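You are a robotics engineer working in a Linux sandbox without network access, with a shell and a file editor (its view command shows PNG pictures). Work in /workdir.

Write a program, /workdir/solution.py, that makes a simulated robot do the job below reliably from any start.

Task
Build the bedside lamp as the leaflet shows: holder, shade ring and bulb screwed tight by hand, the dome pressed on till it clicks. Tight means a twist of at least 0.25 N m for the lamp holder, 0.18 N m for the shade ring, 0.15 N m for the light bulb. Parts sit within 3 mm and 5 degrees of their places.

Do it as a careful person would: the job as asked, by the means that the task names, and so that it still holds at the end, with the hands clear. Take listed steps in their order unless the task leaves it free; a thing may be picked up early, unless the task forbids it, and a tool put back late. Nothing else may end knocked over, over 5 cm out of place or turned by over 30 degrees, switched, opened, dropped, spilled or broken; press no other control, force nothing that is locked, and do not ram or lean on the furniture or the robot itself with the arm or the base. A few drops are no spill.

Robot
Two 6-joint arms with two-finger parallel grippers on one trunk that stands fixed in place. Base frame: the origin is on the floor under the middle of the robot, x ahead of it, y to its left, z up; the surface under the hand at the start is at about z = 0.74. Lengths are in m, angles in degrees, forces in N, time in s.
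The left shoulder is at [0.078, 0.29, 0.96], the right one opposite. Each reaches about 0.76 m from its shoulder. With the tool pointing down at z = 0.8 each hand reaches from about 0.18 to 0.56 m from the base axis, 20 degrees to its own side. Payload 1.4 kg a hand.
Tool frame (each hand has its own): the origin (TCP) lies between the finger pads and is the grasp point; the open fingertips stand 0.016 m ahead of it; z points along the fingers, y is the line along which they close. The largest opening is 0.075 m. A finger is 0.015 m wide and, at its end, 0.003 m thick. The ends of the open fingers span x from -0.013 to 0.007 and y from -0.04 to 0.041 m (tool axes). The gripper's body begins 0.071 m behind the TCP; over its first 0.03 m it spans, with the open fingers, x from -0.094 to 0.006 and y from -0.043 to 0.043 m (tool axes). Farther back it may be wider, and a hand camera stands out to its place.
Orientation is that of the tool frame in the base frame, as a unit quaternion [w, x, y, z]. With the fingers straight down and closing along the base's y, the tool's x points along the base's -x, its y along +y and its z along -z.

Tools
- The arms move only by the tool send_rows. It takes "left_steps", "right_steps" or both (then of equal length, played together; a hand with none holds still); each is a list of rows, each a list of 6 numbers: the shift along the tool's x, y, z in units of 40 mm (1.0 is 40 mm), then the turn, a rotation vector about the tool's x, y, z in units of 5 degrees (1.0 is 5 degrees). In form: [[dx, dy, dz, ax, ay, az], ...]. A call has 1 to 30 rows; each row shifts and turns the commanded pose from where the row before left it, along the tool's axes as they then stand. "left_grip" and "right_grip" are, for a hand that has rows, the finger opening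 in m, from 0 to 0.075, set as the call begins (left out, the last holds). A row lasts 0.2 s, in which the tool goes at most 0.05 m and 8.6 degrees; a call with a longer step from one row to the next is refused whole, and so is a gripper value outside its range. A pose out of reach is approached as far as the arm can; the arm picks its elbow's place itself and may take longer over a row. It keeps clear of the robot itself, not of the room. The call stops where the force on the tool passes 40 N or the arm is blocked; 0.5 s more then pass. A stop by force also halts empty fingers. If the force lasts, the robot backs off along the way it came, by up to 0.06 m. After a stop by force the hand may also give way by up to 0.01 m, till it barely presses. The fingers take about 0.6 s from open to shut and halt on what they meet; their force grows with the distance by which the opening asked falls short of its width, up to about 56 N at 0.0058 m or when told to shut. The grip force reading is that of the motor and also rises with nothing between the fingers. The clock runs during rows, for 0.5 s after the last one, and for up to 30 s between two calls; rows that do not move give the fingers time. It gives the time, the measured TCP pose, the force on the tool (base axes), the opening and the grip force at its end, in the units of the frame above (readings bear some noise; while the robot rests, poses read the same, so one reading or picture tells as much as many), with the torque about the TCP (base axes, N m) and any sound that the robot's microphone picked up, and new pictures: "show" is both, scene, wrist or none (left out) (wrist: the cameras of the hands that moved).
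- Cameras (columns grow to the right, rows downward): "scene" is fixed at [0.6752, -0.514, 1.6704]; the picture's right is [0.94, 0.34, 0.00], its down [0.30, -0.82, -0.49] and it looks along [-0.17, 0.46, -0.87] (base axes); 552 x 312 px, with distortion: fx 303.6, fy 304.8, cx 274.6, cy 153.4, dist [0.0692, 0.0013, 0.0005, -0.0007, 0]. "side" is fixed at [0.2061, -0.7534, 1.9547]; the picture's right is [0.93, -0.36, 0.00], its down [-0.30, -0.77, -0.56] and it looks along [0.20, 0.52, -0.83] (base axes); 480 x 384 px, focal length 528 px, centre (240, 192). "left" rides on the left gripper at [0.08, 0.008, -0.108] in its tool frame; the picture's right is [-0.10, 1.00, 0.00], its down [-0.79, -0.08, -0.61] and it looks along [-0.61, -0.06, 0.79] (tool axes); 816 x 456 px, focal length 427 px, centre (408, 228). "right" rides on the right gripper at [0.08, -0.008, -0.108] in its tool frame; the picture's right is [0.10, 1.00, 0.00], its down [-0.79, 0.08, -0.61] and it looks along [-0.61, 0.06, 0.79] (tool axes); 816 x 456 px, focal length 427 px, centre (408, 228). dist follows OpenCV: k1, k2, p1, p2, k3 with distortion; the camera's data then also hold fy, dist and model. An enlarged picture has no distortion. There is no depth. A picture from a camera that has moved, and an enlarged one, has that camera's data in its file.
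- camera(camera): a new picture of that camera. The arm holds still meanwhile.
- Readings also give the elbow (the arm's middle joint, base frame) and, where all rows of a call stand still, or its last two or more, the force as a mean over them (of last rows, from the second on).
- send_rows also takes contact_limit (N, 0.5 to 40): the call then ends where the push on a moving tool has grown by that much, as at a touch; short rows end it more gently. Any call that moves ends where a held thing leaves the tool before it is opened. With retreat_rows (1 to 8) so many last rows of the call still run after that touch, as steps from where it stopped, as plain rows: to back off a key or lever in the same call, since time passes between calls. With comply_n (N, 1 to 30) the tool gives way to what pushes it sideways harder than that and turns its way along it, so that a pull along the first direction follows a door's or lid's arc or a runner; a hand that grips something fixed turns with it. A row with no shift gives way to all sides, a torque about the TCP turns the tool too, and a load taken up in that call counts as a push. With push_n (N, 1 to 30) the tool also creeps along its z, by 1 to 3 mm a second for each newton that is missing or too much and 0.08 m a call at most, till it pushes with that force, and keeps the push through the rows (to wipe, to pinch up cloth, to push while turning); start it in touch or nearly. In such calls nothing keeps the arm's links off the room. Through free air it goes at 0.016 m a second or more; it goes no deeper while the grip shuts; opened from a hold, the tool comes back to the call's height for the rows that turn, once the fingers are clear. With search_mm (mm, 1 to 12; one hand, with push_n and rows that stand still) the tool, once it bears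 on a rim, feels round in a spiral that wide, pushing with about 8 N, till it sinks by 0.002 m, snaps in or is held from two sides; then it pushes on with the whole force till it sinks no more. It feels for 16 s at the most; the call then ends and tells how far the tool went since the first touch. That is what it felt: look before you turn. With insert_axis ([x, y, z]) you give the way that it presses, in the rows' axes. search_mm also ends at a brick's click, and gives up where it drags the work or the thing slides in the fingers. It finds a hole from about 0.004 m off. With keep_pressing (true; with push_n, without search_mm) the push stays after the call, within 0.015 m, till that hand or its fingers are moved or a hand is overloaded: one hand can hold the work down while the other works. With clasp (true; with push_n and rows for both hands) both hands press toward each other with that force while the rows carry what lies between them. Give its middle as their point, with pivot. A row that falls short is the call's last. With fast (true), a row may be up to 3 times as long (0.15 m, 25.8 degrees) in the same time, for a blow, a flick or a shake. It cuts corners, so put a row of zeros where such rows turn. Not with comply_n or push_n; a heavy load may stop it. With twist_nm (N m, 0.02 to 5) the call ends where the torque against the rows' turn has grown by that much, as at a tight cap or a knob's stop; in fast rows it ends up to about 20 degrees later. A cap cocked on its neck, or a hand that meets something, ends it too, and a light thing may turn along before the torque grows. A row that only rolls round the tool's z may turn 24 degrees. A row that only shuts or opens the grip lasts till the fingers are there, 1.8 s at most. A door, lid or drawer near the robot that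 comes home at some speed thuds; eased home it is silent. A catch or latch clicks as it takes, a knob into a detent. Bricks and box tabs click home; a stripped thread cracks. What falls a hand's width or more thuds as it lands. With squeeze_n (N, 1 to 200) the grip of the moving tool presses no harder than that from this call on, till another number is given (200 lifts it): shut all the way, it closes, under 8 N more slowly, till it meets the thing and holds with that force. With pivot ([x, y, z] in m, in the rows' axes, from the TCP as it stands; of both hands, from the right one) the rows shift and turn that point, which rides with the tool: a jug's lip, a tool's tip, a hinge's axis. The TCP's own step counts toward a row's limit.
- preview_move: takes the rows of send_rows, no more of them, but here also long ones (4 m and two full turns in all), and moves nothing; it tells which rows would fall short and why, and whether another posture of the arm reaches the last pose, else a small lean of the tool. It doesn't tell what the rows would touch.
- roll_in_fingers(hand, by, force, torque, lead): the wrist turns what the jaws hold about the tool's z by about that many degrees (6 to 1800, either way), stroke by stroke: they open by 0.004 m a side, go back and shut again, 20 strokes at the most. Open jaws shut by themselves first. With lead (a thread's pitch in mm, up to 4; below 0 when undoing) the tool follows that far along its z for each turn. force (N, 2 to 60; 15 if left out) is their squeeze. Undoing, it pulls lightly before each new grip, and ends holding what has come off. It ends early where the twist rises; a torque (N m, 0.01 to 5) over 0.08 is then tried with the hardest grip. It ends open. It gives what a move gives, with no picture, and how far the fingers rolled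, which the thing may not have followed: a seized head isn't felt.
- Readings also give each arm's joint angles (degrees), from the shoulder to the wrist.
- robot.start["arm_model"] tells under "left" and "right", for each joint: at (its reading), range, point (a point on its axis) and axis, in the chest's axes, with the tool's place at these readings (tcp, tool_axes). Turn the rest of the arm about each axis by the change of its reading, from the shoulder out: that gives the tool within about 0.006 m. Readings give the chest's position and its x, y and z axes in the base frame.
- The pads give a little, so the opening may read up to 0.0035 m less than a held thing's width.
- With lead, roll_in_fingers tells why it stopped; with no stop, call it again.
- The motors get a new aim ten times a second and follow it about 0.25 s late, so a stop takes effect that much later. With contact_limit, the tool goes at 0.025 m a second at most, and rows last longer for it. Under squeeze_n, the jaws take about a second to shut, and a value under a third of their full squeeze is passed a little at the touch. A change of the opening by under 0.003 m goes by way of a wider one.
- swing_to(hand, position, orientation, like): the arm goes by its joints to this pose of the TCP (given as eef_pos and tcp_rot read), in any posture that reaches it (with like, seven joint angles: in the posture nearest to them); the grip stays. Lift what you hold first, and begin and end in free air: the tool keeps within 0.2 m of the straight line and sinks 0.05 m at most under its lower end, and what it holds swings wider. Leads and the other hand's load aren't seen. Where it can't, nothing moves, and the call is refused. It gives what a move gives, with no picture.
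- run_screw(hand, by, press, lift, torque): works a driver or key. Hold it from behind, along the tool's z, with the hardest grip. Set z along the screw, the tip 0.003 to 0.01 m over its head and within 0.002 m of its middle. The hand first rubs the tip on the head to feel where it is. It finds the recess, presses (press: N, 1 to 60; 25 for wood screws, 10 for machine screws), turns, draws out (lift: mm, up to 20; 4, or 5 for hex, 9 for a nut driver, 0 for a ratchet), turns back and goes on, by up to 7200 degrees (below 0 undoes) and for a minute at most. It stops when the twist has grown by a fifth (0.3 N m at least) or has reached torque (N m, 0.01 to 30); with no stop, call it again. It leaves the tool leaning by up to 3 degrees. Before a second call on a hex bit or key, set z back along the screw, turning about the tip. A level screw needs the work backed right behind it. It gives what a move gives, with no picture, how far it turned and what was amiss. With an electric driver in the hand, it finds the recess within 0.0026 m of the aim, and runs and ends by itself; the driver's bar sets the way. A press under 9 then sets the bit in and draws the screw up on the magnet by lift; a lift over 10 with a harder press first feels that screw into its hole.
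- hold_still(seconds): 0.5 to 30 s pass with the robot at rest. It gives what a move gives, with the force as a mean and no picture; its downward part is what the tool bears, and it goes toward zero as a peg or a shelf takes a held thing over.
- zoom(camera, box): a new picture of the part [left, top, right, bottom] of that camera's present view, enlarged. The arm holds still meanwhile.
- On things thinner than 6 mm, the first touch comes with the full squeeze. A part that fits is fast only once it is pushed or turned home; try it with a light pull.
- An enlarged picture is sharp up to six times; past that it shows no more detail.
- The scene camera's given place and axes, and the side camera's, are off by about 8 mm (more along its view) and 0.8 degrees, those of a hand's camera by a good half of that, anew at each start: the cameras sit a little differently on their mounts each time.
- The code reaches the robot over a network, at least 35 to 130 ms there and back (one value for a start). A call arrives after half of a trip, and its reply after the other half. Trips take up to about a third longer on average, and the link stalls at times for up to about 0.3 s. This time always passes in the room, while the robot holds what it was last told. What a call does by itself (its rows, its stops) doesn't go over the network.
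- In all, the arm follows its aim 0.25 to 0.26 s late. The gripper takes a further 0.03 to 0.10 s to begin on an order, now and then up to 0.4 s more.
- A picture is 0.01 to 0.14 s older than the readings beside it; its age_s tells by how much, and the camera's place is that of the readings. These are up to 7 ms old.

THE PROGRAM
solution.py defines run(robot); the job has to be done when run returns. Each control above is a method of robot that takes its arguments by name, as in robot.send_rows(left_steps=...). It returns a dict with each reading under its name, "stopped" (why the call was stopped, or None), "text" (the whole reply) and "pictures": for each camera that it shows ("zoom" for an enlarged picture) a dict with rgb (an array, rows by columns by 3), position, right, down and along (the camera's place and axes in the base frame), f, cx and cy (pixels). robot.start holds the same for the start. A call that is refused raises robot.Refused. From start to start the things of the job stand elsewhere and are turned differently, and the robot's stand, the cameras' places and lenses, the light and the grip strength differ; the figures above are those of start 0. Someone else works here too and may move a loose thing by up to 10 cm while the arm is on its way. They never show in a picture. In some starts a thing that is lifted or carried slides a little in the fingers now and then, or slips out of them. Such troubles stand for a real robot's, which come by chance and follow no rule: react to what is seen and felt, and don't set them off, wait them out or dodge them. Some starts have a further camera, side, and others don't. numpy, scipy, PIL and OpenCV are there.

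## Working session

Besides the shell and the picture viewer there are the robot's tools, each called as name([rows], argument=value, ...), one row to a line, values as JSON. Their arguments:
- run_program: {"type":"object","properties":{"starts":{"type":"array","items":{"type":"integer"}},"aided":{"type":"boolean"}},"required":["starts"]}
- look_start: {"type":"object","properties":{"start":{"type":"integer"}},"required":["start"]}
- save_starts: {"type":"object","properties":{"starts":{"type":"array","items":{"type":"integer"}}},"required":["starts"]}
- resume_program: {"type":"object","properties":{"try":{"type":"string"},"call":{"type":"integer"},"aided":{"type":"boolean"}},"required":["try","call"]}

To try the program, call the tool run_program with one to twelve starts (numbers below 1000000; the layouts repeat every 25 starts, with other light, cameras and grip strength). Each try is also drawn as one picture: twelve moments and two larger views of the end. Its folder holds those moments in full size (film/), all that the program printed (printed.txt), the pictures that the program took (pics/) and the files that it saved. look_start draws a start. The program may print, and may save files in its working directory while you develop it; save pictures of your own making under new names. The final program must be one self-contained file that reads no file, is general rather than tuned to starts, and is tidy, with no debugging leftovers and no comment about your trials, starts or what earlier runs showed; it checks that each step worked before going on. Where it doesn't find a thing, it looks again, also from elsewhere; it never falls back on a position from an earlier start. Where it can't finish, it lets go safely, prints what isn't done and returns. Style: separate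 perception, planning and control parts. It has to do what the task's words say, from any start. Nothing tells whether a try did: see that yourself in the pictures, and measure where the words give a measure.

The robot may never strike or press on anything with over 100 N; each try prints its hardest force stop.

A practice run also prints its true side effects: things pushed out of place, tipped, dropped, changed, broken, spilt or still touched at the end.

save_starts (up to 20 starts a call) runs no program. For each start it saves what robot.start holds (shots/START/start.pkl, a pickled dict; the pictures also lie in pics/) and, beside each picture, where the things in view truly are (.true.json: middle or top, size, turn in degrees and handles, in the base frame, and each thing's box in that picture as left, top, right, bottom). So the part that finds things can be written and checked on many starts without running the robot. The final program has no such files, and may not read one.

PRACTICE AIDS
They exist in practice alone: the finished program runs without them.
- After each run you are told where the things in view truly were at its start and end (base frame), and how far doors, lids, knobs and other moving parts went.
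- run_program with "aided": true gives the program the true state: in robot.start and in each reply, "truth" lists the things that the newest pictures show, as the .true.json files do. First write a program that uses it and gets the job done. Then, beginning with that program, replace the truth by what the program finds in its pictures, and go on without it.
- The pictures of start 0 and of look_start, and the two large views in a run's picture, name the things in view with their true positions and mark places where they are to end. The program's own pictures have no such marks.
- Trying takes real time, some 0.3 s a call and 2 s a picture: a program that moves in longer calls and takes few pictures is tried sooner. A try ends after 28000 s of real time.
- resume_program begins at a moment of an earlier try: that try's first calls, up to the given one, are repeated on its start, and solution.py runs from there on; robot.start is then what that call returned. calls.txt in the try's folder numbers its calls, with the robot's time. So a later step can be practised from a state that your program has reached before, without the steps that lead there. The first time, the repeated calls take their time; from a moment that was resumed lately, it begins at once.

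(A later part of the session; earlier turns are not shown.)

```bash
cd /workdir; ls; wc -l src/*; cat build.sh; cat src/a_head.py
```

```text
build.sh
dev
pics
runs
shots
solution.py
src
start0
view
   385 src/a_head.py
   533 src/b_see.py
   334 src/c_plan.py
   256 src/d_move.py
   697 src/e_job.py
  2205 total
#!/bin/bash
cd /workdir
if [ "$1" = final ]; then cat src/*.py | grep -v "#dev$" > solution.py; else cat src/*.py dev/harness.py ${@:-dev/exp.py} > solution.py; fi
python -c "exec(open('/workdir/solution.py').read())"
"""Builds the bedside lamp with two arms.

The file has four parts: geometry, perception, planning and control, followed by the job itself.
Lengths are in metres and angles in radians unless a name or a comment says otherwise.
"""
from functools import partial

import cv2
import numpy as np
from scipy.sparse import coo_matrix
from scipy.sparse.csgraph import dijkstra
from scipy.spatial import ConvexHull, cKDTree
from scipy.spatial.transform import Rotation

MM = 0.001
DEG = np.pi / 180
TABLE = 0.74
UP = np.array([0.0, 0.0, 1.0])
SIDES = ("left", "right")


class Trouble(Exception):
    """A step did not work out."""


# ======================================================================================
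# Geometry
# ======================================================================================

def turn(vector):
    """Rotation matrix (or matrices) of a rotation vector."""
    vector = np.asarray(vector, float)
    return Rotation.from_rotvec(vector.reshape(-1, 3)).as_matrix().reshape(vector.shape[:-1] + (3, 3))


def turn_vector(matrix):
    """Rotation vector(s) of a rotation matrix."""
    return Rotation.from_matrix(matrix.reshape(-1, 3, 3)).as_rotvec().reshape(matrix.shape[:-2] + (3,))


def unit(vector):
    return vector / np.maximum(np.linalg.norm(vector, axis=-1, keepdims=True), 1e-12)


def length(vector):
    return np.linalg.norm(vector, axis=-1)


def apply(matrix, vector):
    return (matrix @ np.asarray(vector)[..., None])[..., 0]


def inverse(matrix):
    return np.swapaxes(matrix, -1, -2)


def turn_onto(source, target):
    """The shortest rotation that takes one direction onto another."""
    axis = np.cross(source, target)
    return turn(unit(axis) * np.arctan2(length(axis), source @ target))


def angle_between(first, second):
    return np.arccos(np.clip(unit(first) @ unit(second), -1, 1))


def wrap(angle):
    return (angle + np.pi) % (2 * np.pi) - np.pi


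def heading(angle):
    return np.array([np.cos(angle), np.sin(angle), 0.0])


def bearing(vector):
    return np.arctan2(vector[..., 1], vector[..., 0])


def grid(xs, ys, zs):
    return np.stack(np.meshgrid(xs, ys, zs), -1).reshape(-1, 3)


def tool_axes(yaw, pitch=0.0):
    """Tool pointing down, then pitched away from its camera's side, then yawed."""
    return turn(np.multiply.outer(yaw, UP)) @ turn(np.multiply.outer(pitch, [0, -1, 0])) @ np.diag([-1.0, 1, -1])


class Chain:
    """Kinematics of one arm. Every method takes one posture or an array of them."""

    JOINTS = [0, 1, 3, 4, 5, 6]

    def __init__(self, model, chest_position, chest_axes):
        chest = np.array(chest_axes, float)
        self.points = np.array(model["point"])[self.JOINTS] @ chest + chest_position
        self.axes = unit(np.array(model["axis"])[self.JOINTS] @ chest)
        self.rest = np.array(model["at"])[self.JOINTS] * DEG
        self.limits = np.array(model["range"])[self.JOINTS].T * DEG
        self.tcp = np.array(model["tcp"]) @ chest + chest_position
        self.tool = turn(turn_vector((np.array(model["tool_axes"]) @ chest).T))
        self.cross = np.cross(np.eye(3), self.axes[:, None])

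    def frames(self, joints):
        """The tool's position and axes, and each joint's point and axis."""
        angle = (joints - self.rest)[..., None, None]
        own = np.eye(3) + np.sin(angle) * self.cross + (1 - np.cos(angle)) * (self.cross @ self.cross)
        shape = joints.shape[:-1]
        rotation, point = np.broadcast_to(np.eye(3), shape + (3, 3)), np.broadcast_to(self.points[0], shape + (3,))
        points, axes = [], []
        for k, link in enumerate(np.diff(np.vstack([self.points, self.tcp]), axis=0)):
            points.append(point)
            axes.append(rotation @ self.axes[k])
            rotation = rotation @ own[..., k, :, :]
            point = point + rotation @ link
        return point, rotation @ self.tool, np.stack(points, -2), np.stack(axes, -2)

    def pose(self, joints):
        return self.frames(joints)[:2]

    def mismatch(self, joints, position, rotation):
        """The step from the tool's pose to the given one, and the arm's Jacobian."""
        tcp, tool, points, axes = self.frames(joints)
        step = np.concatenate([position - tcp, turn_vector(rotation @ inverse(tool))], -1)
        return step, inverse(np.concatenate([np.cross(axes, tcp[..., None, :] - points), axes], -1))

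    def solve(self, position, rotation, seed=None):
        """Joint angles for a pose, elbow up, and whether they reach it."""
        if seed is None:
            seed = np.broadcast_to(np.array([0, 30, 80, 45, 90, 0]) * DEG, np.shape(position)[:-1] + (6,)).copy()
            way, handed = bearing(position - self.points[0]), np.sign(self.axes[0, 2])
            seed[..., 0] = handed * way
            seed[..., 5] = handed * wrap(way - bearing(np.cross(rotation[..., 1], UP)))
        joints = np.broadcast_to(seed, np.shape(position)[:-1] + (6,))
        for _ in range(30):
            step, jacobian = self.mismatch(joints, position, rotation)
            if np.abs(step).max() < 2e-5:
                break
            change = np.linalg.solve(inverse(jacobian) @ jacobian + 1e-5 * np.eye(6), inverse(jacobian) @ step[..., None])[..., 0]
            change *= np.minimum(1, 0.4 / np.maximum(np.abs(change).max(-1, keepdims=True), 1e-12))
            joints = np.clip(joints + change, self.limits[0] - 8 * DEG, self.limits[1] + 8 * DEG)
        return joints, np.abs(step).max(-1) < 2e-4

    def measured(self, reply, side):
        """Joint angles of a reply, sharpened with its finer reading of the tool's position."""
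        joints = np.array(reply[side + "_joint angles"])[self.JOINTS] * DEG
        w, x, y, z = reply[side + "_tcp_rot"]
        step, jacobian = self.mismatch(joints, np.array(reply[side + "_eef_pos"]), Rotation.from_quat([x, y, z, w]).as_matrix())
        weighted = jacobian.T / np.repeat([0.1 * MM, 0.05 * DEG], 3) ** 2
        return joints + np.linalg.solve(weighted @ jacobian + np.eye(6) / (0.03 * DEG) ** 2, weighted @ step)


def arc(r, z, wide, high, first, last):
    angles = np.linspace(first, last, 14) * DEG
    return list(zip(r + wide * np.cos(angles), z + high * np.sin(angles)))


class Shape:
    """A solid of revolution, given by its section as (radius, height) corners in millimetres."""

    GRAIN = 0.25 * MM

    def __init__(self, corners, colour):
        section = np.array(corners, float) * MM
        self.colour = colour
        self.radius, self.height = section.max(0)
        sides = np.roll(section, -1, 0) - section
        normals = unit(sides[:, ::-1] * [1, -1])
        before = np.roll(normals, 1, 0)
        sharp = (normals * before).sum(1) < np.cos(25 * DEG)
        first = np.where(sharp[:, None], normals, unit(normals + before))
        last = np.where(np.roll(sharp, -1)[:, None], normals, np.roll(first, -1, 0))
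        skin = []
        for k in np.flatnonzero(section[:, 0] + np.roll(section[:, 0], -1) > 0):
            t = np.linspace(0, 1, int(40 * length(sides[k]) / max(self.radius, self.height)) + 2)[:, None]
            skin.append(np.hstack([section[k] + t * sides[k], first[k] + t * (last[k] - first[k])]))
        self.skin = np.vstack(skin)
        self.creases = section[sharp & (section[:, 0] > MM)]
        filled = np.zeros((int(self.height / self.GRAIN) + 9, int(self.radius / self.GRAIN) + 9), np.uint8)
        cv2.fillPoly(filled, [np.round((section / self.GRAIN + [0, 4]) * 16).astype(np.int32)], 1, shift=4)
        self.solid = cv2.erode(filled, np.ones((3, 3), np.uint8)) > 0
        self.cloud = self._spread(self.skin[:, :2], 6 * MM)
        self.section = section

    @staticmethod
    def _spread(section, spacing):
        """Points over the surface, about a spacing apart."""
        kept = [section[0]]
        for point in section:
            if length(point - kept[-1]) > 0.8 * spacing:
                kept.append(point)
        rings = []
        for r, z in kept:
            angles = np.linspace(0, 2 * np.pi, int(np.clip(2 * np.pi * r / spacing, 6, 28)), endpoint=False) + z * 300
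            rings.append(np.stack([r * np.cos(angles), r * np.sin(angles), np.full_like(angles, z)], 1))
        return np.vstack(rings)

    def hides(self, points, eye):
        """Which points the solid hides from the eye (all in the solid's own frame)."""
        rays = unit(eye - points)
        middle = UP * self.height / 2 - points
        nearest = (middle * rays).sum(1)
        half = np.sqrt(np.maximum(self.radius ** 2 + self.height ** 2 / 4 - (middle ** 2).sum(1) + nearest ** 2, 0))
        near = (half > 0) & (nearest + half > 0)
        start = np.maximum(nearest - half, 0.4 * MM)[near, None]
        steps = start + np.maximum((nearest + half)[near, None] - start, 0) * np.linspace(0, 1, 70) ** 1.5
        along = points[near, None] + steps[..., None] * rays[near, None]
        row = np.clip(along[..., 2] / self.GRAIN + 4.5, 0, self.solid.shape[0] - 1).astype(int)
        column = np.clip(np.hypot(along[..., 0], along[..., 1]) / self.GRAIN + 0.5, 0, self.solid.shape[1] - 1).astype(int)
        hidden = np.zeros(len(points), bool)
        hidden[near] = self.solid[row, column].any(1)
        return hidden

    def edges(self, eye, count=72):
        """Visible points of the contour and the creases, with their normals across the sight line."""
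        facing = bearing(eye)
        angles = facing + (np.arange(count) + 0.5) * 2 * np.pi / count
        r, z, nr, nz = self.skin.T
        level, sweep = nr * r + nz * (z - eye[2]), nr * np.hypot(eye[0], eye[1])
        grazing = level[:, None] - sweep[:, None] * np.cos(angles - facing)
        i, j = np.nonzero(grazing[:-1] * grazing[1:] < 0)
        share = (grazing[i, j] / (grazing[i, j] - grazing[i + 1, j]))[:, None]
        flank = np.abs(level) < np.abs(sweep)
        aside = np.arccos(level[flank] / sweep[flank])
        skin = np.vstack([self.skin[i] * (1 - share) + self.skin[i + 1] * share, self.skin[flank], self.skin[flank]])
        around = np.concatenate([angles[j], facing + aside, facing - aside])
        outward = np.stack([np.cos(around), np.sin(around), 0 * around], 1)
        points, normals = [outward * skin[:, :1] + UP * skin[:, 1:2]], [outward * skin[:, 2:3] + UP * skin[:, 3:]]
        outward = np.stack([np.cos(angles), np.sin(angles), 0 * angles], 1)
        for r, z in self.creases:
            points.append(outward * r + UP * z)
            normals.append(np.cross(np.cross(UP, outward), points[-1] - eye))
        points, normals = np.vstack(points), np.vstack(normals)
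        seen = ~self.hides(points, eye)
        return points[seen], normals[seen]

    def distance(self, points):
        """Distance from the cylinder that encloses the solid."""
        return np.maximum(length(points[..., :2]) - self.radius, np.abs(points[..., 2] - self.height / 2) - self.height / 2)


SHAPES = {
    "foot": Shape([(0, 0), (57.5, 0), (57.5, 15), (56, 16.5), (4.75, 16.5), (4.75, 140.5), (3.3, 142), (0, 142)], "grey"),
    "cover": Shape([(60, 0), (62.3, 0), (62.3, 16), (59.3, 19), (16, 20), (13, 23), (13, 34), (5.3, 34), (5.3, 17), (60, 17)], "dark"),
    "collar": Shape([(5.4, 0), (13, 0), (15, 2), (15, 9), (13, 11.1), (5.4, 11.1)], "brass"),
    "sleeve": Shape([(5.4, 0), (11.8, 0), (11.8, 39.7), (11.3, 40), (5.4, 40)], "wood"),
    "bead": Shape([(5.4, 0)] + arc(8, 12, 11.8, 12, -90, 90) + [(5.4, 24)], "green"),
    "spacer": Shape([(5.4, 0), (21, 0), (22, 1), (22, 9), (21, 10.1), (5.4, 10.1)], "dark"),
    "holder": Shape([(0, 0), (23, 0), (23, 15.1), (18.3, 15.1), (18.5, 41.2), (17, 43.6), (14.8, 43.6), (14.8, 17), (0, 17)], "dark"),
    "shade": Shape([(19.4, 0), (52, 0), (55.2, 3.1), (70, 40), (66.9, 40), (51.9, 3), (19.4, 3)], "cream"),
    "ring": Shape([(19.1, 0), (24.6, 0), (24.6, 16), (19.1, 16)], "pale"),
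    "bulb": Shape([(0, 0), (6, 0), (12.8, 6.2), (12.9, 20.5), (13.5, 21.5), (14.2, 27), (15.5, 32.2), (17.8, 38)] + arc(0, 53.7, 22.5, 22.5, -27, 90), "pale"),
    "dome": Shape([(0, 0), (62.3, 0), (66, 7)] + arc(0, 7, 70, 52.2, 0, 80) + [(11.8, 60.1), (7.8, 62.1), (7.8, 75), (6.8, 76), (0, 76)], "pale"),
    "stand": Shape([(0, 0), (26.9, 0), (26.9, 23.2), (13.6, 23.2), (13.6, 5), (0, 5)], "wood"),
}


class Thing:
    """A shape at a place: the middle of its underside, and its axis."""

    def __init__(self, name, position, axis=UP):
        self.name, self.shape = name, SHAPES[name]
        self.position, self.axis = np.array(position, float), np.array(axis, float)

    @property
    def axes(self):
        return turn_onto(UP, self.axis)

    @property
    def middle(self):
        return self.at(self.shape.height / 2)

    @property
    def cloud(self):
        return self.shape.cloud @ self.axes.T + self.position

    def at(self, height):
        return self.position + self.axis * height

    def moved(self, position, axis=None):
        return Thing(self.name, position, self.axis if axis is None else axis)

    def shifted(self, shift):
        return self.moved(self.position + shift)

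    def carried(self, position, rotation):
        """This thing, given in a tool's frame, as it lies in the room."""
        return self.moved(position + rotation @ self.position, rotation @ self.axis)

    def within(self, position, rotation):
        """This thing as it lies in a tool's frame."""
        return self.moved((self.position - position) @ rotation, self.axis @ rotation)

    def hides(self, points, eye):
        axes = self.axes
        return self.shape.hides((points - self.position) @ axes, (eye - self.position) @ axes)


# Parts that can lie on their side, with the tilt at which they do (degrees), and those that are the same either way up.
LYING = {"collar": 90, "sleeve": 90, "bead": 90, "spacer": 90, "holder": 99, "ring": 90, "bulb": 78.5}
REVERSIBLE = ("collar", "sleeve", "bead", "spacer", "ring")


def on_table(name, axis=UP):
    """A thing that rests on the table with that axis, its middle over the origin."""
    shape = SHAPES[name]
    lowest = (shape.section @ [-length(axis[:2]), axis[2]]).min()
    return Thing(name, UP * (TABLE - lowest) - axis * [1, 1, 0] * shape.height / 2, axis)


def lying_poses(name):
    yaws = np.arange(0, 180 if name in REVERSIBLE else 360, 15) * DEG if name in LYING else ()
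    return [on_table(name, heading(yaw) * np.sin(LYING[name] * DEG) + UP * np.cos(LYING[name] * DEG)) for yaw in yaws]


class Block:
    """A convex piece of the gripper, in the tool's frame."""

    def __init__(self, corners):
        self.corners = np.array(corners, float) * MM
        planes = ConvexHull(self.corners).equations
        self.planes = planes[np.unique(planes.round(5), axis=0, return_index=True)[1]]

    @staticmethod
    def box(xs, ys, zs):
        return Block([(x, y, z) for x in xs for y in ys for z in zs])

    def distance(self, points):
        return (points @ self.planes[:, :3].T + self.planes[:, 3]).max(-1)

    def hides(self, points, eye, grow):
        start = self.planes[:, :3] @ eye + self.planes[:, 3] - grow
        rate = (points - eye) @ self.planes[:, :3].T
        crossing = -start / np.where(np.abs(rate) < 1e-12, 1e-12, rate)
        return np.maximum(np.where(rate < 0, crossing, 0).max(1), 0) < np.minimum(np.where(rate >= 0, crossing, 1).min(1), 1)


# A finger's y is counted outward from its pad.
FINGER = [Block([(6, 0, 16), (-5.5, 0, 16), (6, 2.8, 16), (-5.5, 2.8, 16), (6, 0, -11), (6, 7.5, -11), (-28, 0, -11), (-28, 5, -11)]),
          Block([(6, 0, -11), (6, 7.5, -11), (-28, 0, -11), (-28, 5, -11), (7, 0, -71), (7, 28, -71), (7, 26, -56), (-90, 0, -71), (-90, 10, -71)])]
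PALM = Block.box((-94, 7), (-46, 46), (-105, -71))
RACKS = Block.box((-94, 9), (-70, 70), (-105, -58))
WRIST = Block.box((-84, -4), (-40, 40), (-180, -105))
CAMERA = Block([(x, y, z) for x, z in ((0, -103), (98, -94), (112, -113), (78, -140), (0, -132)) for y in (-27, 27)])
FINGER_OUTLINE = np.array([(6.18, 25.88, -55.72), (5.92, 7.53, -11.09), (5.79, 2.69, 16.49), (5.71, 0, 15.49), (4.41, 0, 16.12),
                           (-5.16, 0, 16.02), (-17.02, 0, 3.01), (-25.95, 0, -10.23), (-41.46, 0, -33.17)]) * MM
OPEN = 75 * MM


def from_pad(points, opening):
    """Tool-frame points as the nearer finger has them."""
    return np.stack([points[..., 0], np.abs(points[..., 1]) - opening / 2, points[..., 2]], -1)


class Gripper:
    """A hand at a pose, as something that stands in a camera's way."""

    def __init__(self, pose, opening, grow, blocks=(RACKS, WRIST, CAMERA)):
        self.pose, self.opening, self.grow, self.blocks = pose, opening, grow, blocks

    def hides(self, points, eye):
        tcp, tool = self.pose
        points, eye, pad = (points - tcp) @ tool, (eye - tcp) @ tool, np.array([0, self.opening / 2, 0])
        return np.any([block.hides(points, eye, self.grow) for block in self.blocks] +
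                      [block.hides(points * flip - pad, eye * flip - pad, self.grow)
                       for block in FINGER for flip in ([1, 1, 1], [1, -1, 1])], 0)


def arm_balls(points):
    """Middles of balls, 45 mm in radius, that cover an arm from its base to its wrist, given its joints' points."""
    share = np.linspace(0, 1, 6)[:, None]
    links = [points[..., k, None, :] * (1 - share) + points[..., k + 1, None, :] * share for k in (1, 2, 3)]
    return np.concatenate([points[..., :1, :]] + links + [points[..., 5:, :]], -2)


class Limb:
    """An arm, as something that stands in a camera's way."""

    def __init__(self, frames):
        tcp, tool, points, _ = frames
        self.balls = np.vstack([arm_balls(points), tcp + np.array([(-0.04, 0, -0.12), (-0.04, 0, -0.07), (0, 0, -0.02)]) @ tool.T])

    def hides(self, points, eye):
        rays, balls = points - eye, self.balls - eye
        along = np.clip(unit(rays) @ balls.T, 0, length(rays)[:, None])
        return (length(balls) ** 2 - along ** 2 < 0.045 ** 2).any(1)
```

```bash
cd /workdir; cat src/b_see.py
```

```text
# ======================================================================================
# Perception
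# ======================================================================================

class Rig:
    """An arm and its hand camera, with the errors that have been learnt about them.

    A posture is a pair of rows: the joint readings, and how far each joint's play is taken up (-1 to 1).
    The errors are the joints' offsets, play and flex under gravity, and a shift and a turn each of the base and the camera's mount.
    """

    OFFSETS, PLAY, FLEX, BASE, MOUNT = (slice(first, first + 6) for first in range(0, 30, 6))

    def __init__(self, start, side):
        self.side = side
        self.chain = Chain(start["arm_model"][side], start["chest position"], start["chest axes"])
        tcp, tool = self.chain.pose(self.chain.measured(start, side))
        picture = start["pictures"][side]
        self.eye = (picture["position"] - tcp) @ tool
        self.eye_axes = tool.T @ picture_axes(picture)
        units = np.array([DEG] * 18 + [MM] * 3 + [DEG] * 3 + [MM] * 3 + [DEG] * 3)
        self.expected = units * np.ravel([(0, 0.3, 0, 0, 0, 0), (-0.18, -0.09, -0.02, -0.05, -0.08, -0.08), (0, 1.2, 0.2, 3.3, 4.7, 0),
                                          (0, 0, -2, 0, -0.9, 0), (0, 0, 0, 0, 0, 0)])
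        self.spread = units * np.ravel([(0.5, 0.4, 0.4, 4, 4, 4), (0.02,) * 6, (0.01, 0.3, 0.5, 1, 1.3, 0.01),
                                        (15, 8, 5, 0.25, 0.4, 0.01), (4, 4, 4, 0.4, 0.4, 0.4)])
        self.errors = self.expected.copy()

    @property
    def base(self):
        return self.chain.points[0] + self.errors[self.BASE][:3]

    def bend(self, links, errors):
        """How far the hand's weight bends each joint."""
        tcp, _, points, axes = self.chain.frames(links)
        return (np.cross(UP, (points[..., 5:, :] + tcp[..., None, :]) / 2 - points) * axes).sum(-1) * errors[self.FLEX]

    def frames(self, joints, errors=None):
        """Like Chain.frames, for joint readings, in the room."""
        errors = self.errors if errors is None else errors
        links, lean = joints + errors[self.OFFSETS], turn(errors[self.BASE][3:])
        tcp, tool, points, axes = self.chain.frames(links + self.bend(links, errors))
        shift = self.chain.points[0] + errors[self.BASE][:3] - lean @ self.chain.points[0]
        return tcp @ lean.T + shift, lean @ tool, points @ lean.T + shift, axes @ lean.T

    def tool(self, posture, errors=None):
        errors = self.errors if errors is None else errors
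        return self.frames(posture[..., 0, :] + posture[..., 1, :] * errors[self.PLAY], errors)[:2]

    def camera(self, posture, errors=None):
        errors = self.errors if errors is None else errors
        position, rotation = self.tool(posture, errors)
        rotation = rotation @ turn(errors[self.MOUNT][3:])
        return position + rotation @ (self.eye + errors[self.MOUNT][:3]), rotation @ self.eye_axes

    def solve(self, position, rotation, seed=None):
        """Joint readings that put the tool at a pose, and their least distance from a joint limit (below 0: out of reach)."""
        offsets, lean = self.errors[self.OFFSETS], turn(self.errors[self.BASE][3:])
        links, reached = self.chain.solve((position - self.base) @ lean + self.chain.points[0], lean.T @ rotation, None if seed is None else seed + offsets)
        joints = links - self.bend(links, self.errors) - offsets
        room = np.minimum(joints - self.chain.limits[0], self.chain.limits[1] - joints).min(-1)
        return joints, np.where(reached, room, -1.0)


def picture_axes(picture):
    return turn(turn_vector(np.stack([picture["right"], picture["down"], picture["along"]], 1)))


def sample(image, pixels):
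    pixels = pixels.astype(np.float32)
    return cv2.remap(image, pixels[..., 0], pixels[..., 1], cv2.INTER_LINEAR, borderMode=cv2.BORDER_REPLICATE)


class View:
    """A picture with its camera. A hand camera's view also knows the arm's posture and the fingers' opening."""

    def __init__(self, picture, rig=None, posture=None, opening=None):
        self.rgb, self.focal = picture["rgb"], picture["f"]
        self.centre = np.array([picture["cx"], picture["cy"]]) - 0.5
        if "dist" in picture:
            lens = np.array([[self.focal, 0, self.centre[0]], [0, picture["fy"], self.centre[1]], [0, 0, 1]])
            ideal = np.array([[self.focal, 0, self.centre[0]], [0, self.focal, self.centre[1]], [0, 0, 1]])
            self.rgb = cv2.undistort(self.rgb, lens, np.array(picture["dist"]), None, ideal)
        self.image = cv2.GaussianBlur(self.rgb.astype(np.float32), (0, 0), 0.7) + 12
        self.size = np.array(self.rgb.shape[1::-1])
        self.position, self.axes = np.array(picture["position"], float), picture_axes(picture)
        self.rig, self.posture, self.opening, self.blinds = rig, posture, opening, []
        self.refresh()

    def refresh(self):
        """Takes over the rig's latest calibration."""
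        if self.rig:
            self.position, self.axes = self.rig.camera(self.posture)
            self.tool = self.rig.tool(self.posture)
            self.blinds = [Gripper(self.tool, self.opening, 0.8 * MM, [RACKS])]

    def local(self, points):
        return (points - self.position) @ self.axes

    def project(self, points):
        local = self.local(points)
        return local[..., :2] / np.maximum(local[..., 2:], 1e-3) * self.focal + self.centre

    def shows(self, points, others=()):
        """Which points lie in the picture and behind neither the fingers nor the other things."""
        pixels = self.project(points)
        seen = (pixels > 2).all(1) & (pixels < self.size - 3).all(1) & (self.local(points)[:, 2] > 0.02)
        for other in [*self.blinds, *others]:
            if seen.any():
                seen[seen] = ~other.hides(points[seen], self.position)
        return seen

    def across(self, normals):
        return unit((normals @ self.axes)[:, :2])

    def outline(self, thing, others=(), spacing=3.0):
        """Points on the edges that a thing would show, and the edges' normals in the picture."""
        axes = thing.axes
        points, normals = thing.shape.edges((self.position - thing.position) @ axes)
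        points, normals = points @ axes.T + thing.position, normals @ axes.T
        kept = np.unique((self.project(points) // spacing) @ [1, 5000], return_index=True)[1]
        kept = kept[self.shows(points[kept], others)]
        return points[kept], self.across(normals[kept])

    def leverage(self, points, normals):
        """How far each edge moves in the picture, along its normal, for a shift of its point."""
        local = self.local(points)
        slope = -(normals * local[:, :2]).sum(1, keepdims=True) / local[:, 2:]
        return np.hstack([normals, slope]) * self.focal / local[:, 2:] @ self.axes.T

    def contrast(self, points, normals, reach):
        """Slope of the picture, and its brightness, at each whole pixel from -reach to reach along the normals."""
        line = self.project(points)[:, None] + np.arange(-reach - 1, reach + 2)[:, None] * normals[:, None]
        total = sum(sample(self.image, line + aside * normals[:, None, ::-1] * [-1, 1]) for aside in (-1, 0, 1))
        return length(total[:, 2:] - total[:, :-2]) / 2, total[:, 1:-1].mean(2)

    def seek(self, points, normals, reach):
        """Offset in pixels of the likeliest edge near each point, and how much to trust it (0 to 1)."""
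        reach = int(np.ceil(reach)) + 1
        slope, brightness = self.contrast(points, normals, reach)
        strength, offsets = (slope / brightness)[:, 1:-1], np.arange(1 - reach, reach)
        crest = (slope[:, 1:-1] >= slope[:, :-2]) & (slope[:, 1:-1] >= slope[:, 2:])
        merit = crest * np.minimum(strength, 0.08 + 0.1 * strength) * np.exp(-2 * (offsets / reach) ** 2)
        best, fine, _ = peaks(slope, merit)
        return offsets[best] + fine, np.clip(strength[np.arange(len(best)), best] / 0.04, 0, 1) ** 2 * (merit.max(1) > 0)


def peaks(slope, merit):
    """For each row: the inner column of the highest merit, the slope's crest relative to it, and the slope there."""
    best = merit.argmax(1)
    before, peak, after = (slope[np.arange(len(best)), best + k] for k in range(3))
    return best, np.clip(0.5 * (before - after) / np.minimum(before - 2 * peak + after, -1e-6), -0.5, 0.5), peak


def robust_step(jacobian, offsets, trust, scale, prior, pull):
    """Least-squares step that discounts outliers; prior is a precision, pull the step that it wants."""
    step = np.zeros(len(prior))
    for _ in range(6):
        weight = trust / (1 + ((offsets - jacobian @ step) / scale) ** 2) ** 2
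        information = jacobian.T @ (jacobian * weight[:, None])
        step = np.linalg.solve(information + prior, jacobian.T @ (weight * offsets) + prior @ pull)
    return step, information


class Fit:
    """Things that move as one, fitted to the edges in a view.

    spread tells how far they may be from where they are thought to be (x, y, z), and tilt how far they may lean.
    point is where the first thing's axis is found at the pivot's height, and covariance how sure that is.
    support is the share of the outline that was found, out of count points.
    """

    def __init__(self, view, things, spread, others=(), tilt=1e-5, pivot=None):
        self.view, self.things, self.others = view, list(things), list(others)
        self.pivot = things[0].shape.height / 2 if pivot is None else pivot
        self.support, self.count = 0.0, 0
        spread = np.concatenate([np.broadcast_to(spread, 3), [tilt] * 3])
        prior, self.covariance = np.diag(spread ** -2), np.diag(spread[:3] ** 2)
        start, upright = self.point, self.thing.axis
        if not self.trace():
            return
        self.shift(np.concatenate([self.search(spread[:3]), np.zeros(3)]))
        sway = np.clip(2 * tilt * things[0].shape.radius * view.focal / length(start - view.position), 4, 14)
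        for reach, afresh in ((sway, True), (0.7 * sway, False), (0.5 * sway, False), (2, True), (2, False)):
            if afresh and not self.trace():
                return
            lever = view.leverage(self.points, self.normals)
            jacobian = np.hstack([lever, np.cross(self.points - self.point, lever)])
            offsets, trust = view.seek(self.points, self.normals, reach)
            pull = np.concatenate([start - self.point, np.cross(self.thing.axis, upright)])
            step, information = robust_step(jacobian, offsets, trust, max(0.3 * reach, 0.7), prior, pull)
            self.shift(step)
        self.count, self.covariance = len(offsets), np.linalg.inv(information + prior)[:3, :3]
        self.support = np.mean((np.abs(offsets - jacobian @ step) < 1) & (trust > 0.2))

    @property
    def thing(self):
        return self.things[0]

    @property
    def point(self):
        return self.thing.at(self.pivot)

    def trace(self):
        outlines = [self.view.outline(thing, [t for t in self.things if t is not thing] + self.others) for thing in self.things]
        self.points, self.normals = (np.concatenate(column) for column in zip(*outlines))
        return len(self.points) >= 8

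    def shift(self, step):
        pivot, rotation = self.point, turn(step[3:])
        self.points = pivot + step[:3] + (self.points - pivot) @ rotation.T
        self.things = [t.moved(pivot + step[:3] + rotation @ (t.position - pivot), rotation @ t.axis) for t in self.things]

    def search(self, spread):
        """The shift, out to three spreads, that lays most of the outline on edges."""
        lever = self.view.leverage(self.points, self.normals) * spread
        ways = np.linalg.svd(lever, full_matrices=False)[2]
        pixels = np.abs(lever @ ways.T).max(0)
        fineness = max(1.5, pixels.max() / 6)
        steps = grid(*[np.arange(-count, count + 1) * fineness / size for size in pixels + 1e-6 for count in [int(3 * size / fineness)]])
        steps = steps[length(steps) < 3.01]
        reach = int(3 * length(pixels)) + 2
        strength = np.minimum(np.divide(*self.view.contrast(self.points, self.normals, reach)), 0.08)
        strength = cv2.GaussianBlur(strength, (0, 0), 0.6 * fineness, sigmaY=0.01)
        merit = strength[np.arange(len(lever)), np.rint(steps @ ways @ lever.T).astype(int) + reach].mean(1)
        return steps[(merit * (1 - 0.02 * length(steps) ** 2)).argmax()] @ ways * spread


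def fit_in_hand(view, load, others, pivot=None):
    """Fits a part in its own hand's view; it may have slid down, or swung about the line between the fingers."""
    first = Fit(view, [load], 0.8 * MM, others, 2 * DEG, pivot)
    if first.support > 0.66 and length(first.thing.middle - load.middle) < 2 * MM:
        return first
    (tcp, tool), merit, best = view.tool, first.support + 0.04, first
    for swing in (0, 5, -5, 12, -12, 20, -20, 30, -30):
        rotation = turn(tool[:, 1] * swing * DEG)
        for slip in np.arange(0, 17, 4) * MM if merit < 0.82 else ():
            fit = Fit(view, [load.moved(tcp + rotation @ (load.position - tcp) - UP * slip, rotation @ load.axis)], 2 * MM, others, 4 * DEG, pivot)
            rating = fit.support * min(fit.count / (0.8 * first.count + 1), 1) - 0.2 * angle_between(fit.thing.axis, load.axis)
            if rating > merit:
                merit, best = rating, fit
    return best


class Estimate:
    """A place that is known ever better as sightings of it come in."""

    def __init__(self, point, spread):
        self.point, self.covariance = point, np.eye(3) * spread ** 2

    def blur(self, spread):
        self.covariance = self.covariance + np.eye(3) * spread ** 2

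    def sight(self, origin, first, second):
        """Takes in that the place lies from the origin as the second fit's point lies from the first's."""
        ray = unit(first.point - first.view.position)
        noise = first.covariance + second.covariance + np.eye(3) * (0.2 * MM) ** 2 + np.outer(ray, ray) * (2 * MM) ** 2
        gain = self.covariance @ np.linalg.inv(self.covariance + noise)
        self.point = self.point + gain @ (origin + second.point - first.point - self.point)
        self.covariance = self.covariance - gain @ self.covariance

    @property
    def doubt(self):
        """The level direction in which the place is least sure, as long as the spread there."""
        variances, ways = np.linalg.eigh(self.covariance[:2, :2])
        return np.append(ways[:, 1], 0) * np.sqrt(variances[1])


def find_fingers(rig, views):
    """Learns how the hand camera sits on its mount from the dark outline of the open fingers."""
    image = np.median([view.image.mean(2) for view in views], 0).astype(np.float32)
    counts = (14, 12, 3, 2, 6, 6, 6, 6)
    sides = np.repeat(np.diff(FINGER_OUTLINE, axis=0), counts, 0)
    shares = np.concatenate([(np.arange(count) + 0.5) / count for count in counts])[:, None]
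    finger = np.repeat(FINGER_OUTLINE[:-1], counts, 0) + shares * sides + [0, OPEN / 2, 0]
< truncated lines 277-287 >
...e), (0, 0), 1.5), project(points, mounts), 2.5 * outward(np.zeros(6))
    mount = mounts[np.clip(sample(smooth, pixels + normals) - sample(smooth, pixels - normals), -0.1, 0.25).sum(1).argmax()]
    prior = np.diag(np.repeat([8 * MM, 0.6 * DEG], 3) ** -2)
    for reach in (5, 4, 3, 2, 2):
        pixels, normals, offsets = project(points, mount), outward(mount), np.arange(-reach - 2, reach + 3)
        profile = sample(image, pixels[:, None] + offsets[:, None] * normals[:, None])
        slope = (profile[:, 2:] - profile[:, :-2]) / 2
        best, fine, height = peaks(slope, slope[:, 1:-1] * np.exp(-0.5 * (offsets[2:-2] / reach) ** 2))
        found, trust = offsets[2:-2][best] + fine, np.clip(height / profile.mean(1) / 0.04, 0, 1) ** 2 * (pixels[:, 1] < 395)
        jacobian = ((project(points, mount + np.eye(6) * 1e-6) - pixels) * normals).sum(2).T / 1e-6
        mount = mount + robust_step(jacobian, found, trust, 0.3 * reach, prior, -mount)[0]
    rig.errors[Rig.MOUNT] = rig.expected[Rig.MOUNT] = mount
    rig.spread[Rig.MOUNT] = np.repeat([0.35 * MM, 0.15 * DEG], 3)


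def edge_maps(view, blur):
    """How much of an edge there is round each pixel, for each of eight directions of its normal."""
    gx, gy = (cv2.Sobel(np.log(view.image), cv2.CV_32F, *order) / 8 for order in ((1, 0), (0, 1)))
    maps = []
    for c, s, _ in (heading(angle).astype(np.float32) for angle in np.arange(8) * np.pi / 8):
        directed = np.minimum(length(gx * c + gy * s), 0.1) - np.minimum(length(gy * c - gx * s), 0.1)
        maps.append(cv2.GaussianBlur(np.maximum(directed, 0), (0, 0), blur))
    return np.array(maps)


def edge_kinds(normals):
    return np.round(bearing(normals) / np.pi * 8).astype(int) % 8


def align_view(view, things):
    """Moves a badly placed view until the things' outlines lie on its edges."""
    points, normals = (np.concatenate(column) for column in zip(*(view.outline(thing, spacing=9) for thing in things)))
    if len(points) < 20:
        return
    sway = np.arange(-10, 10.1, 0.5)
    turns = turn(np.stack(np.meshgrid(sway, sway, np.arange(-7.5, 7.6, 1.5)), -1).reshape(-1, 3) * DEG)
    maps, kinds, local, merit = edge_maps(view, 3), edge_kinds(normals), view.local(points), []
    for batch in np.array_split(turns, 40):
        turned = local @ batch
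        pixels = (turned[..., :2] / turned[..., 2:] * view.focal + view.centre).round().astype(int)
        inside = (pixels >= 0).all(-1) & (pixels < view.size).all(-1)
        pixels = np.clip(pixels, 0, view.size - 1)
        merit.append((maps[kinds, pixels[..., 1], pixels[..., 0]] * inside).sum(1))
    position, axes = view.position, view.axes
    view.axes = axes @ turns[np.concatenate(merit).argmax()]
    prior = np.diag(1 / np.repeat([0.02, 0.1], 3) ** 2)
    for reach in (14, 10, 7, 5, 3):
        points, normals = (np.concatenate(column) for column in zip(*(view.outline(thing) for thing in things)))
        lever = view.leverage(points, normals)
        pull = np.concatenate([position - view.position, turn_vector(axes @ view.axes.T)])
        step = robust_step(-np.hstack([lever, np.cross(points - view.position, lever)]), *view.seek(points, normals, reach),
                           0.25 * reach, prior, pull)[0]
        view.position, view.axes = view.position + step[:3], turn(step[3:]) @ view.axes


def mosaic(tiles):
    """One picture out of enlarged pictures from the same place."""
    focal = np.mean([tile["f"] for tile in tiles])
    corners = np.array([(np.array([[0, 0], tile["rgb"].shape[1::-1]]) - [tile["cx"], tile["cy"]]) * focal / tile["f"] for tile in tiles])
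    first = corners.min((0, 1))
    size = (corners.max((0, 1)) - first).astype(int)
    rgb = np.zeros((size[1], size[0], 3), np.uint8)
    for tile, corner in zip(tiles, corners[:, 0] - first):
        scale = focal / tile["f"]
        warp = np.column_stack([np.eye(2) * scale, corner + (scale - 1) / 2])
        cv2.warpAffine(tile["rgb"], warp, tuple(size), rgb, cv2.INTER_CUBIC, cv2.BORDER_TRANSPARENT)
    return {**tiles[0], "rgb": rgb, "f": focal, "cx": -first[0], "cy": -first[1]}


# Mean and spread of each material's colour beside the table's: logarithms of green, of red over green and of blue over green.
COLOURS = {"table": ((0, 0, 0), (0.3, 0.025, 0.03)), "grey": ((-0.2, -0.07, 0.12), (0.35, 0.035, 0.05)),
           "dark": ((-0.95, -0.04, 0.07), (0.6, 0.05, 0.07)), "brass": ((-0.25, 0.16, -0.75), (0.5, 0.09, 0.33)),
           "wood": ((-0.3, 0.18, -0.24), (0.4, 0.07, 0.11)), "green": ((-0.28, -0.22, -0.12), (0.45, 0.08, 0.11)),
           "pale": ((0.35, -0.05, 0.05), (0.4, 0.03, 0.04)), "cream": ((0.3, -0.05, 0.025), (0.45, 0.03, 0.04))}


def workspace(bases, spacing):
    """Shifts from the origin to places on the table that an arm may reach."""
    places = grid(np.arange(0.172, 0.82, spacing), np.arange(-0.72, 0.72, spacing), [0.0])
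    return places[length(places[:, None, :2] - np.array(bases)[:, :2]).min(1) < 0.76]


class Finder:
    """Searches one view for things that rest at some places of the table."""

    def __init__(self, view, places):
        self.view, self.places, self.table = view, places[view.shows(places + UP * (TABLE + 0.01))], 0
        middle = self.places[(np.abs(self.places[:, 1]) < 0.45) & (self.places[:, 0] < 0.65)]
        if len(middle):
            self.table = np.median(self.tints(self.read(view.image, middle + UP * TABLE)), 0)

    def read(self, image, points, *layer):
        column, row = np.moveaxis(np.clip(self.view.project(points) + 0.5, 0, self.view.size - 1).astype(int), -1, 0)
        return image[(*layer, row, column)]

    def tints(self, pixels):
        return np.log(pixels - 6) @ np.float32([[0, 1, 0], [1, -1, -1], [0, 0, 1]]) - self.table

    def likeness(self, pixels, colour):
        """How much more each pixel is like a material than like the table or like nothing known (0 to 1)."""
        tints = self.tints(pixels)
        own, table = (np.exp(-0.5 * length((tints - mean) / spread) ** 2) for mean, spread in np.float32([COLOURS[colour], COLOURS["table"]]))
        return own / (0.05 + np.maximum(own, table))

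    def scan(self, model, likeness, edges):
        """Places where colour and edges suit a model that stands over the origin, as (merit, thing)."""
        spots = model.cloud[np.linspace(0, len(model.shape.cloud) - 1, 14).astype(int)]
        tint = self.read(likeness, spots + self.places[:, None]).mean(1)
        places, tint = self.places[tint > 0.3], tint[tint > 0.3]
        apart = tint - 0.6 * self.read(likeness, 2 * spots - model.middle + places[:, None]).mean(1)
        cells, hits = (places[:, :2] // 0.05) @ [1, 100], []
        for cell in list(dict.fromkeys(cells[np.argsort(-apart)]))[:16]:
            near = places[cells == cell]
            points, normals = self.view.outline(model.shifted(near.mean(0)), spacing=4)
            if len(points) > 15:
                merit = self.read(edges, points + (near - near.mean(0))[:, None], edge_kinds(normals)).mean(1) * tint[cells == cell] ** 0.5
                hits.append((merit.max(), model.shifted(near[merit.argmax()])))
        return hits

    def candidates(self, wanted, known):
        """Things that the view seems to show, for each list of models."""
        edges, found, unclaimed = edge_maps(self.view, 2.2), [], np.ones(self.view.size[::-1], np.float32)
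        for thing in known:
            if thing.name not in ("foot", "stand") and self.view.local(thing.cloud)[:, 2].min() > 0.02:
                cv2.fillConvexPoly(unclaimed, cv2.convexHull(self.view.project(thing.cloud).astype(np.int32)), 0.5)
        for models in wanted:
            likeness = self.likeness(self.view.image, models[0].shape.colour) * unclaimed
            hits = sorted((hit for model in models for hit in self.scan(model, likeness, edges)), key=lambda hit: -hit[0])
            hits = [thing for _, thing in hits[:40] if stands_free(thing, known) and self.sees(thing, known)]
            found += [thing for merit, thing in (self.judge(hit, known) for hit in hits[:6]) if merit > 0.5]
        return found

    def sees(self, thing, known):
        return self.view.shows(thing.cloud[::3], known).mean() > 0.6

    def judge(self, thing, known):
        """Fits a thing that may be there. Gives its merit (about 0 to 1; a large fit is rarely chance) and the thing as fitted."""
        lying = thing.axis[2] < 0.9
        fit = Fit(self.view, [thing], [2.5 * MM, 2.5 * MM, 1 * MM], known, 5 * DEG if lying else 1e-5)
        spots = fit.thing.cloud[self.view.shows(fit.thing.cloud, known)]
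        if fit.count < 25 or not len(spots):
            return 0, thing
        found = on_table(thing.name, turn(UP * (bearing(fit.thing.axis) - bearing(thing.axis))) @ thing.axis) if lying else thing
        tint = self.likeness(self.read(self.view.image, spots), thing.shape.colour).mean()
        return fit.support * tint ** 0.4 * (thing.shape.radius / 0.02) ** 0.12, found.shifted((fit.thing.middle - found.middle) * [1, 1, 0])


def stands_free(thing, known):
    """Whether a thing takes up no room that a known one has."""
    others = [other for other in known if {thing.name, other.name} != {"bulb", "stand"}]
    return all(length((thing.middle - other.middle)[:2]) > 0.7 * (thing.shape.radius + other.shape.radius) and
               (thing.axis[2] > 0.9 or other.shape.distance((thing.cloud - other.position) @ other.axes).min() > -8 * MM) for other in others)


def credit(finders, thing, known):
    """How well the views that ought to show a thing bear it out (0 to 1); a lone witness among several counts less."""
    merits = sorted(finder.judge(thing, known)[0] for finder in finders if finder.sees(thing, known))
    return np.mean(merits[len(merits) // 3:] or [0]) * (0.85 if len(merits) == 1 < len(finders) else 1)


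def find(finders, wanted, known):
    """Finds a thing for each list of models, where it can. Doubtful finds are taken only once all views have been searched."""
    names, found, doubtful = [models[0].name for models in wanted], [], []
    for number, finder in enumerate(finders + finders[:1] * 2):
        missing, rated, late = {models[0].name: models for models in wanted if models[0].name in names}, [], number >= len(finders)
        if not missing:
            break
        in_stand = [Thing("bulb", other.at(5 * MM)) for other in known + found if other.name == "stand"]
        for thing in in_stand + finder.candidates(missing.values(), known + found) + doubtful * late:
            if thing.name in names and not any(other.name == thing.name and length(other.middle - thing.middle) < 3 * MM for _, other in rated):
                rated.append((credit(finders, thing, known + found), thing))
        for merit, thing in sorted(rated, key=lambda hit: -hit[0]):
            log('   cand', thing.name, round(merit, 2), thing.middle * 1000, thing.name in names and stands_free(thing, known + found)) if VERBOSE else 0  #dev
            if merit > 0.55 and thing.name in names and stands_free(thing, known + found) and any(other.sees(thing, known + found) for other in finders):
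                if merit > 0.72 or late:
                    names.remove(thing.name)
                    found.append(thing)
                else:
                    doubtful.append(thing)
    return found


def agreed_height(sightings):
    """The height on which most of the sightings (height, support) that can tell agree, or None."""
    sightings = [sighting for sighting in sightings if sighting]
    heights = np.array([height for height, support in sightings if support > 0.55])
    agreeing = max((heights[np.abs(heights - height) < 1.5 * MM] for height in heights), key=len, default=[])
    return np.median(agreeing) if len(agreeing) > len(sightings) / 2 else None


class Calibration:
    """Finds both rigs' errors and the places of the things on the table together, from all sightings."""

    def __init__(self, rigs):
        self.rigs = rigs
        self.sightings = {rig.side: [] for rig in rigs}
        self.guesses = {}

    def add(self, thing, fit):
        """Notes a fit of a thing that stands still."""
        view = fit.view
        self.guesses.setdefault(thing, thing.position.copy())
        seen = view.local(fit.thing.middle)
        ray, distance = unit(seen), length(seen)
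        pixel = distance / view.focal
        depth = distance * (0.006 + 0.3 * pixel / thing.shape.radius)
        floor = np.eye(3) * ((0.3 * MM) ** 2 + (0.0015 * distance) ** 2) + np.outer(ray, ray) * depth ** 2
        covariance = view.axes.T @ fit.covariance @ view.axes + floor
        self.sightings[view.rig.side].append((thing, view.posture, seen, np.linalg.cholesky(np.linalg.inv(covariance)).T))

    def solve(self, rounds=3):
        things = list(self.guesses)
        count = len(self.rigs[0].errors)
        size = count * len(self.rigs)
        for _ in range(rounds):
            precision = np.concatenate([rig.spread for rig in self.rigs] + [[30 * MM] * 2 * len(things)]) ** -2
            pull = np.concatenate([rig.expected - rig.errors for rig in self.rigs] + [(self.guesses[t] - t.position)[:2] for t in things])
            normal, wanted = np.diag(precision), precision * pull
            for number, rig in enumerate(self.rigs):
                if not self.sightings[rig.side]:
                    continue
                owners, postures, seen, whiten = zip(*self.sightings[rig.side])
                postures, seen, whiten = np.array(postures), np.array(seen), np.array(whiten)
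                middles = np.array([thing.middle for thing in owners])

                def misses(errors):
                    position, axes = rig.camera(postures, errors)
                    return apply(whiten, apply(inverse(axes), middles - position) - seen)

                miss = misses(rig.errors)
                jacobian = np.zeros((len(owners), 3, len(precision)))
                for k, nudge in enumerate(np.eye(count) * 1e-6):
                    jacobian[..., count * number + k] = (misses(rig.errors + nudge) - miss) / 1e-6
                by_place = whiten @ inverse(rig.camera(postures)[1])
                for row, thing in enumerate(owners):
                    column = size + 2 * things.index(thing)
                    jacobian[row, :, column:column + 2] = by_place[row, :, :2]
                scale = max(2.5, 1.5 * np.median(length(miss)))
                weight = np.repeat(1 / (1 + (length(miss) / scale) ** 2), 3)
                jacobian = jacobian.reshape(-1, len(precision))
                normal += jacobian.T @ (jacobian * weight[:, None])
                wanted -= jacobian.T @ (weight * miss.ravel())
            step = np.linalg.solve(normal, wanted)
            for number, rig in enumerate(self.rigs):
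                rig.errors += step[count * number:count * (number + 1)]
            for thing, shift in zip(things, step[size:].reshape(-1, 2)):
                thing.position[:2] += shift
```

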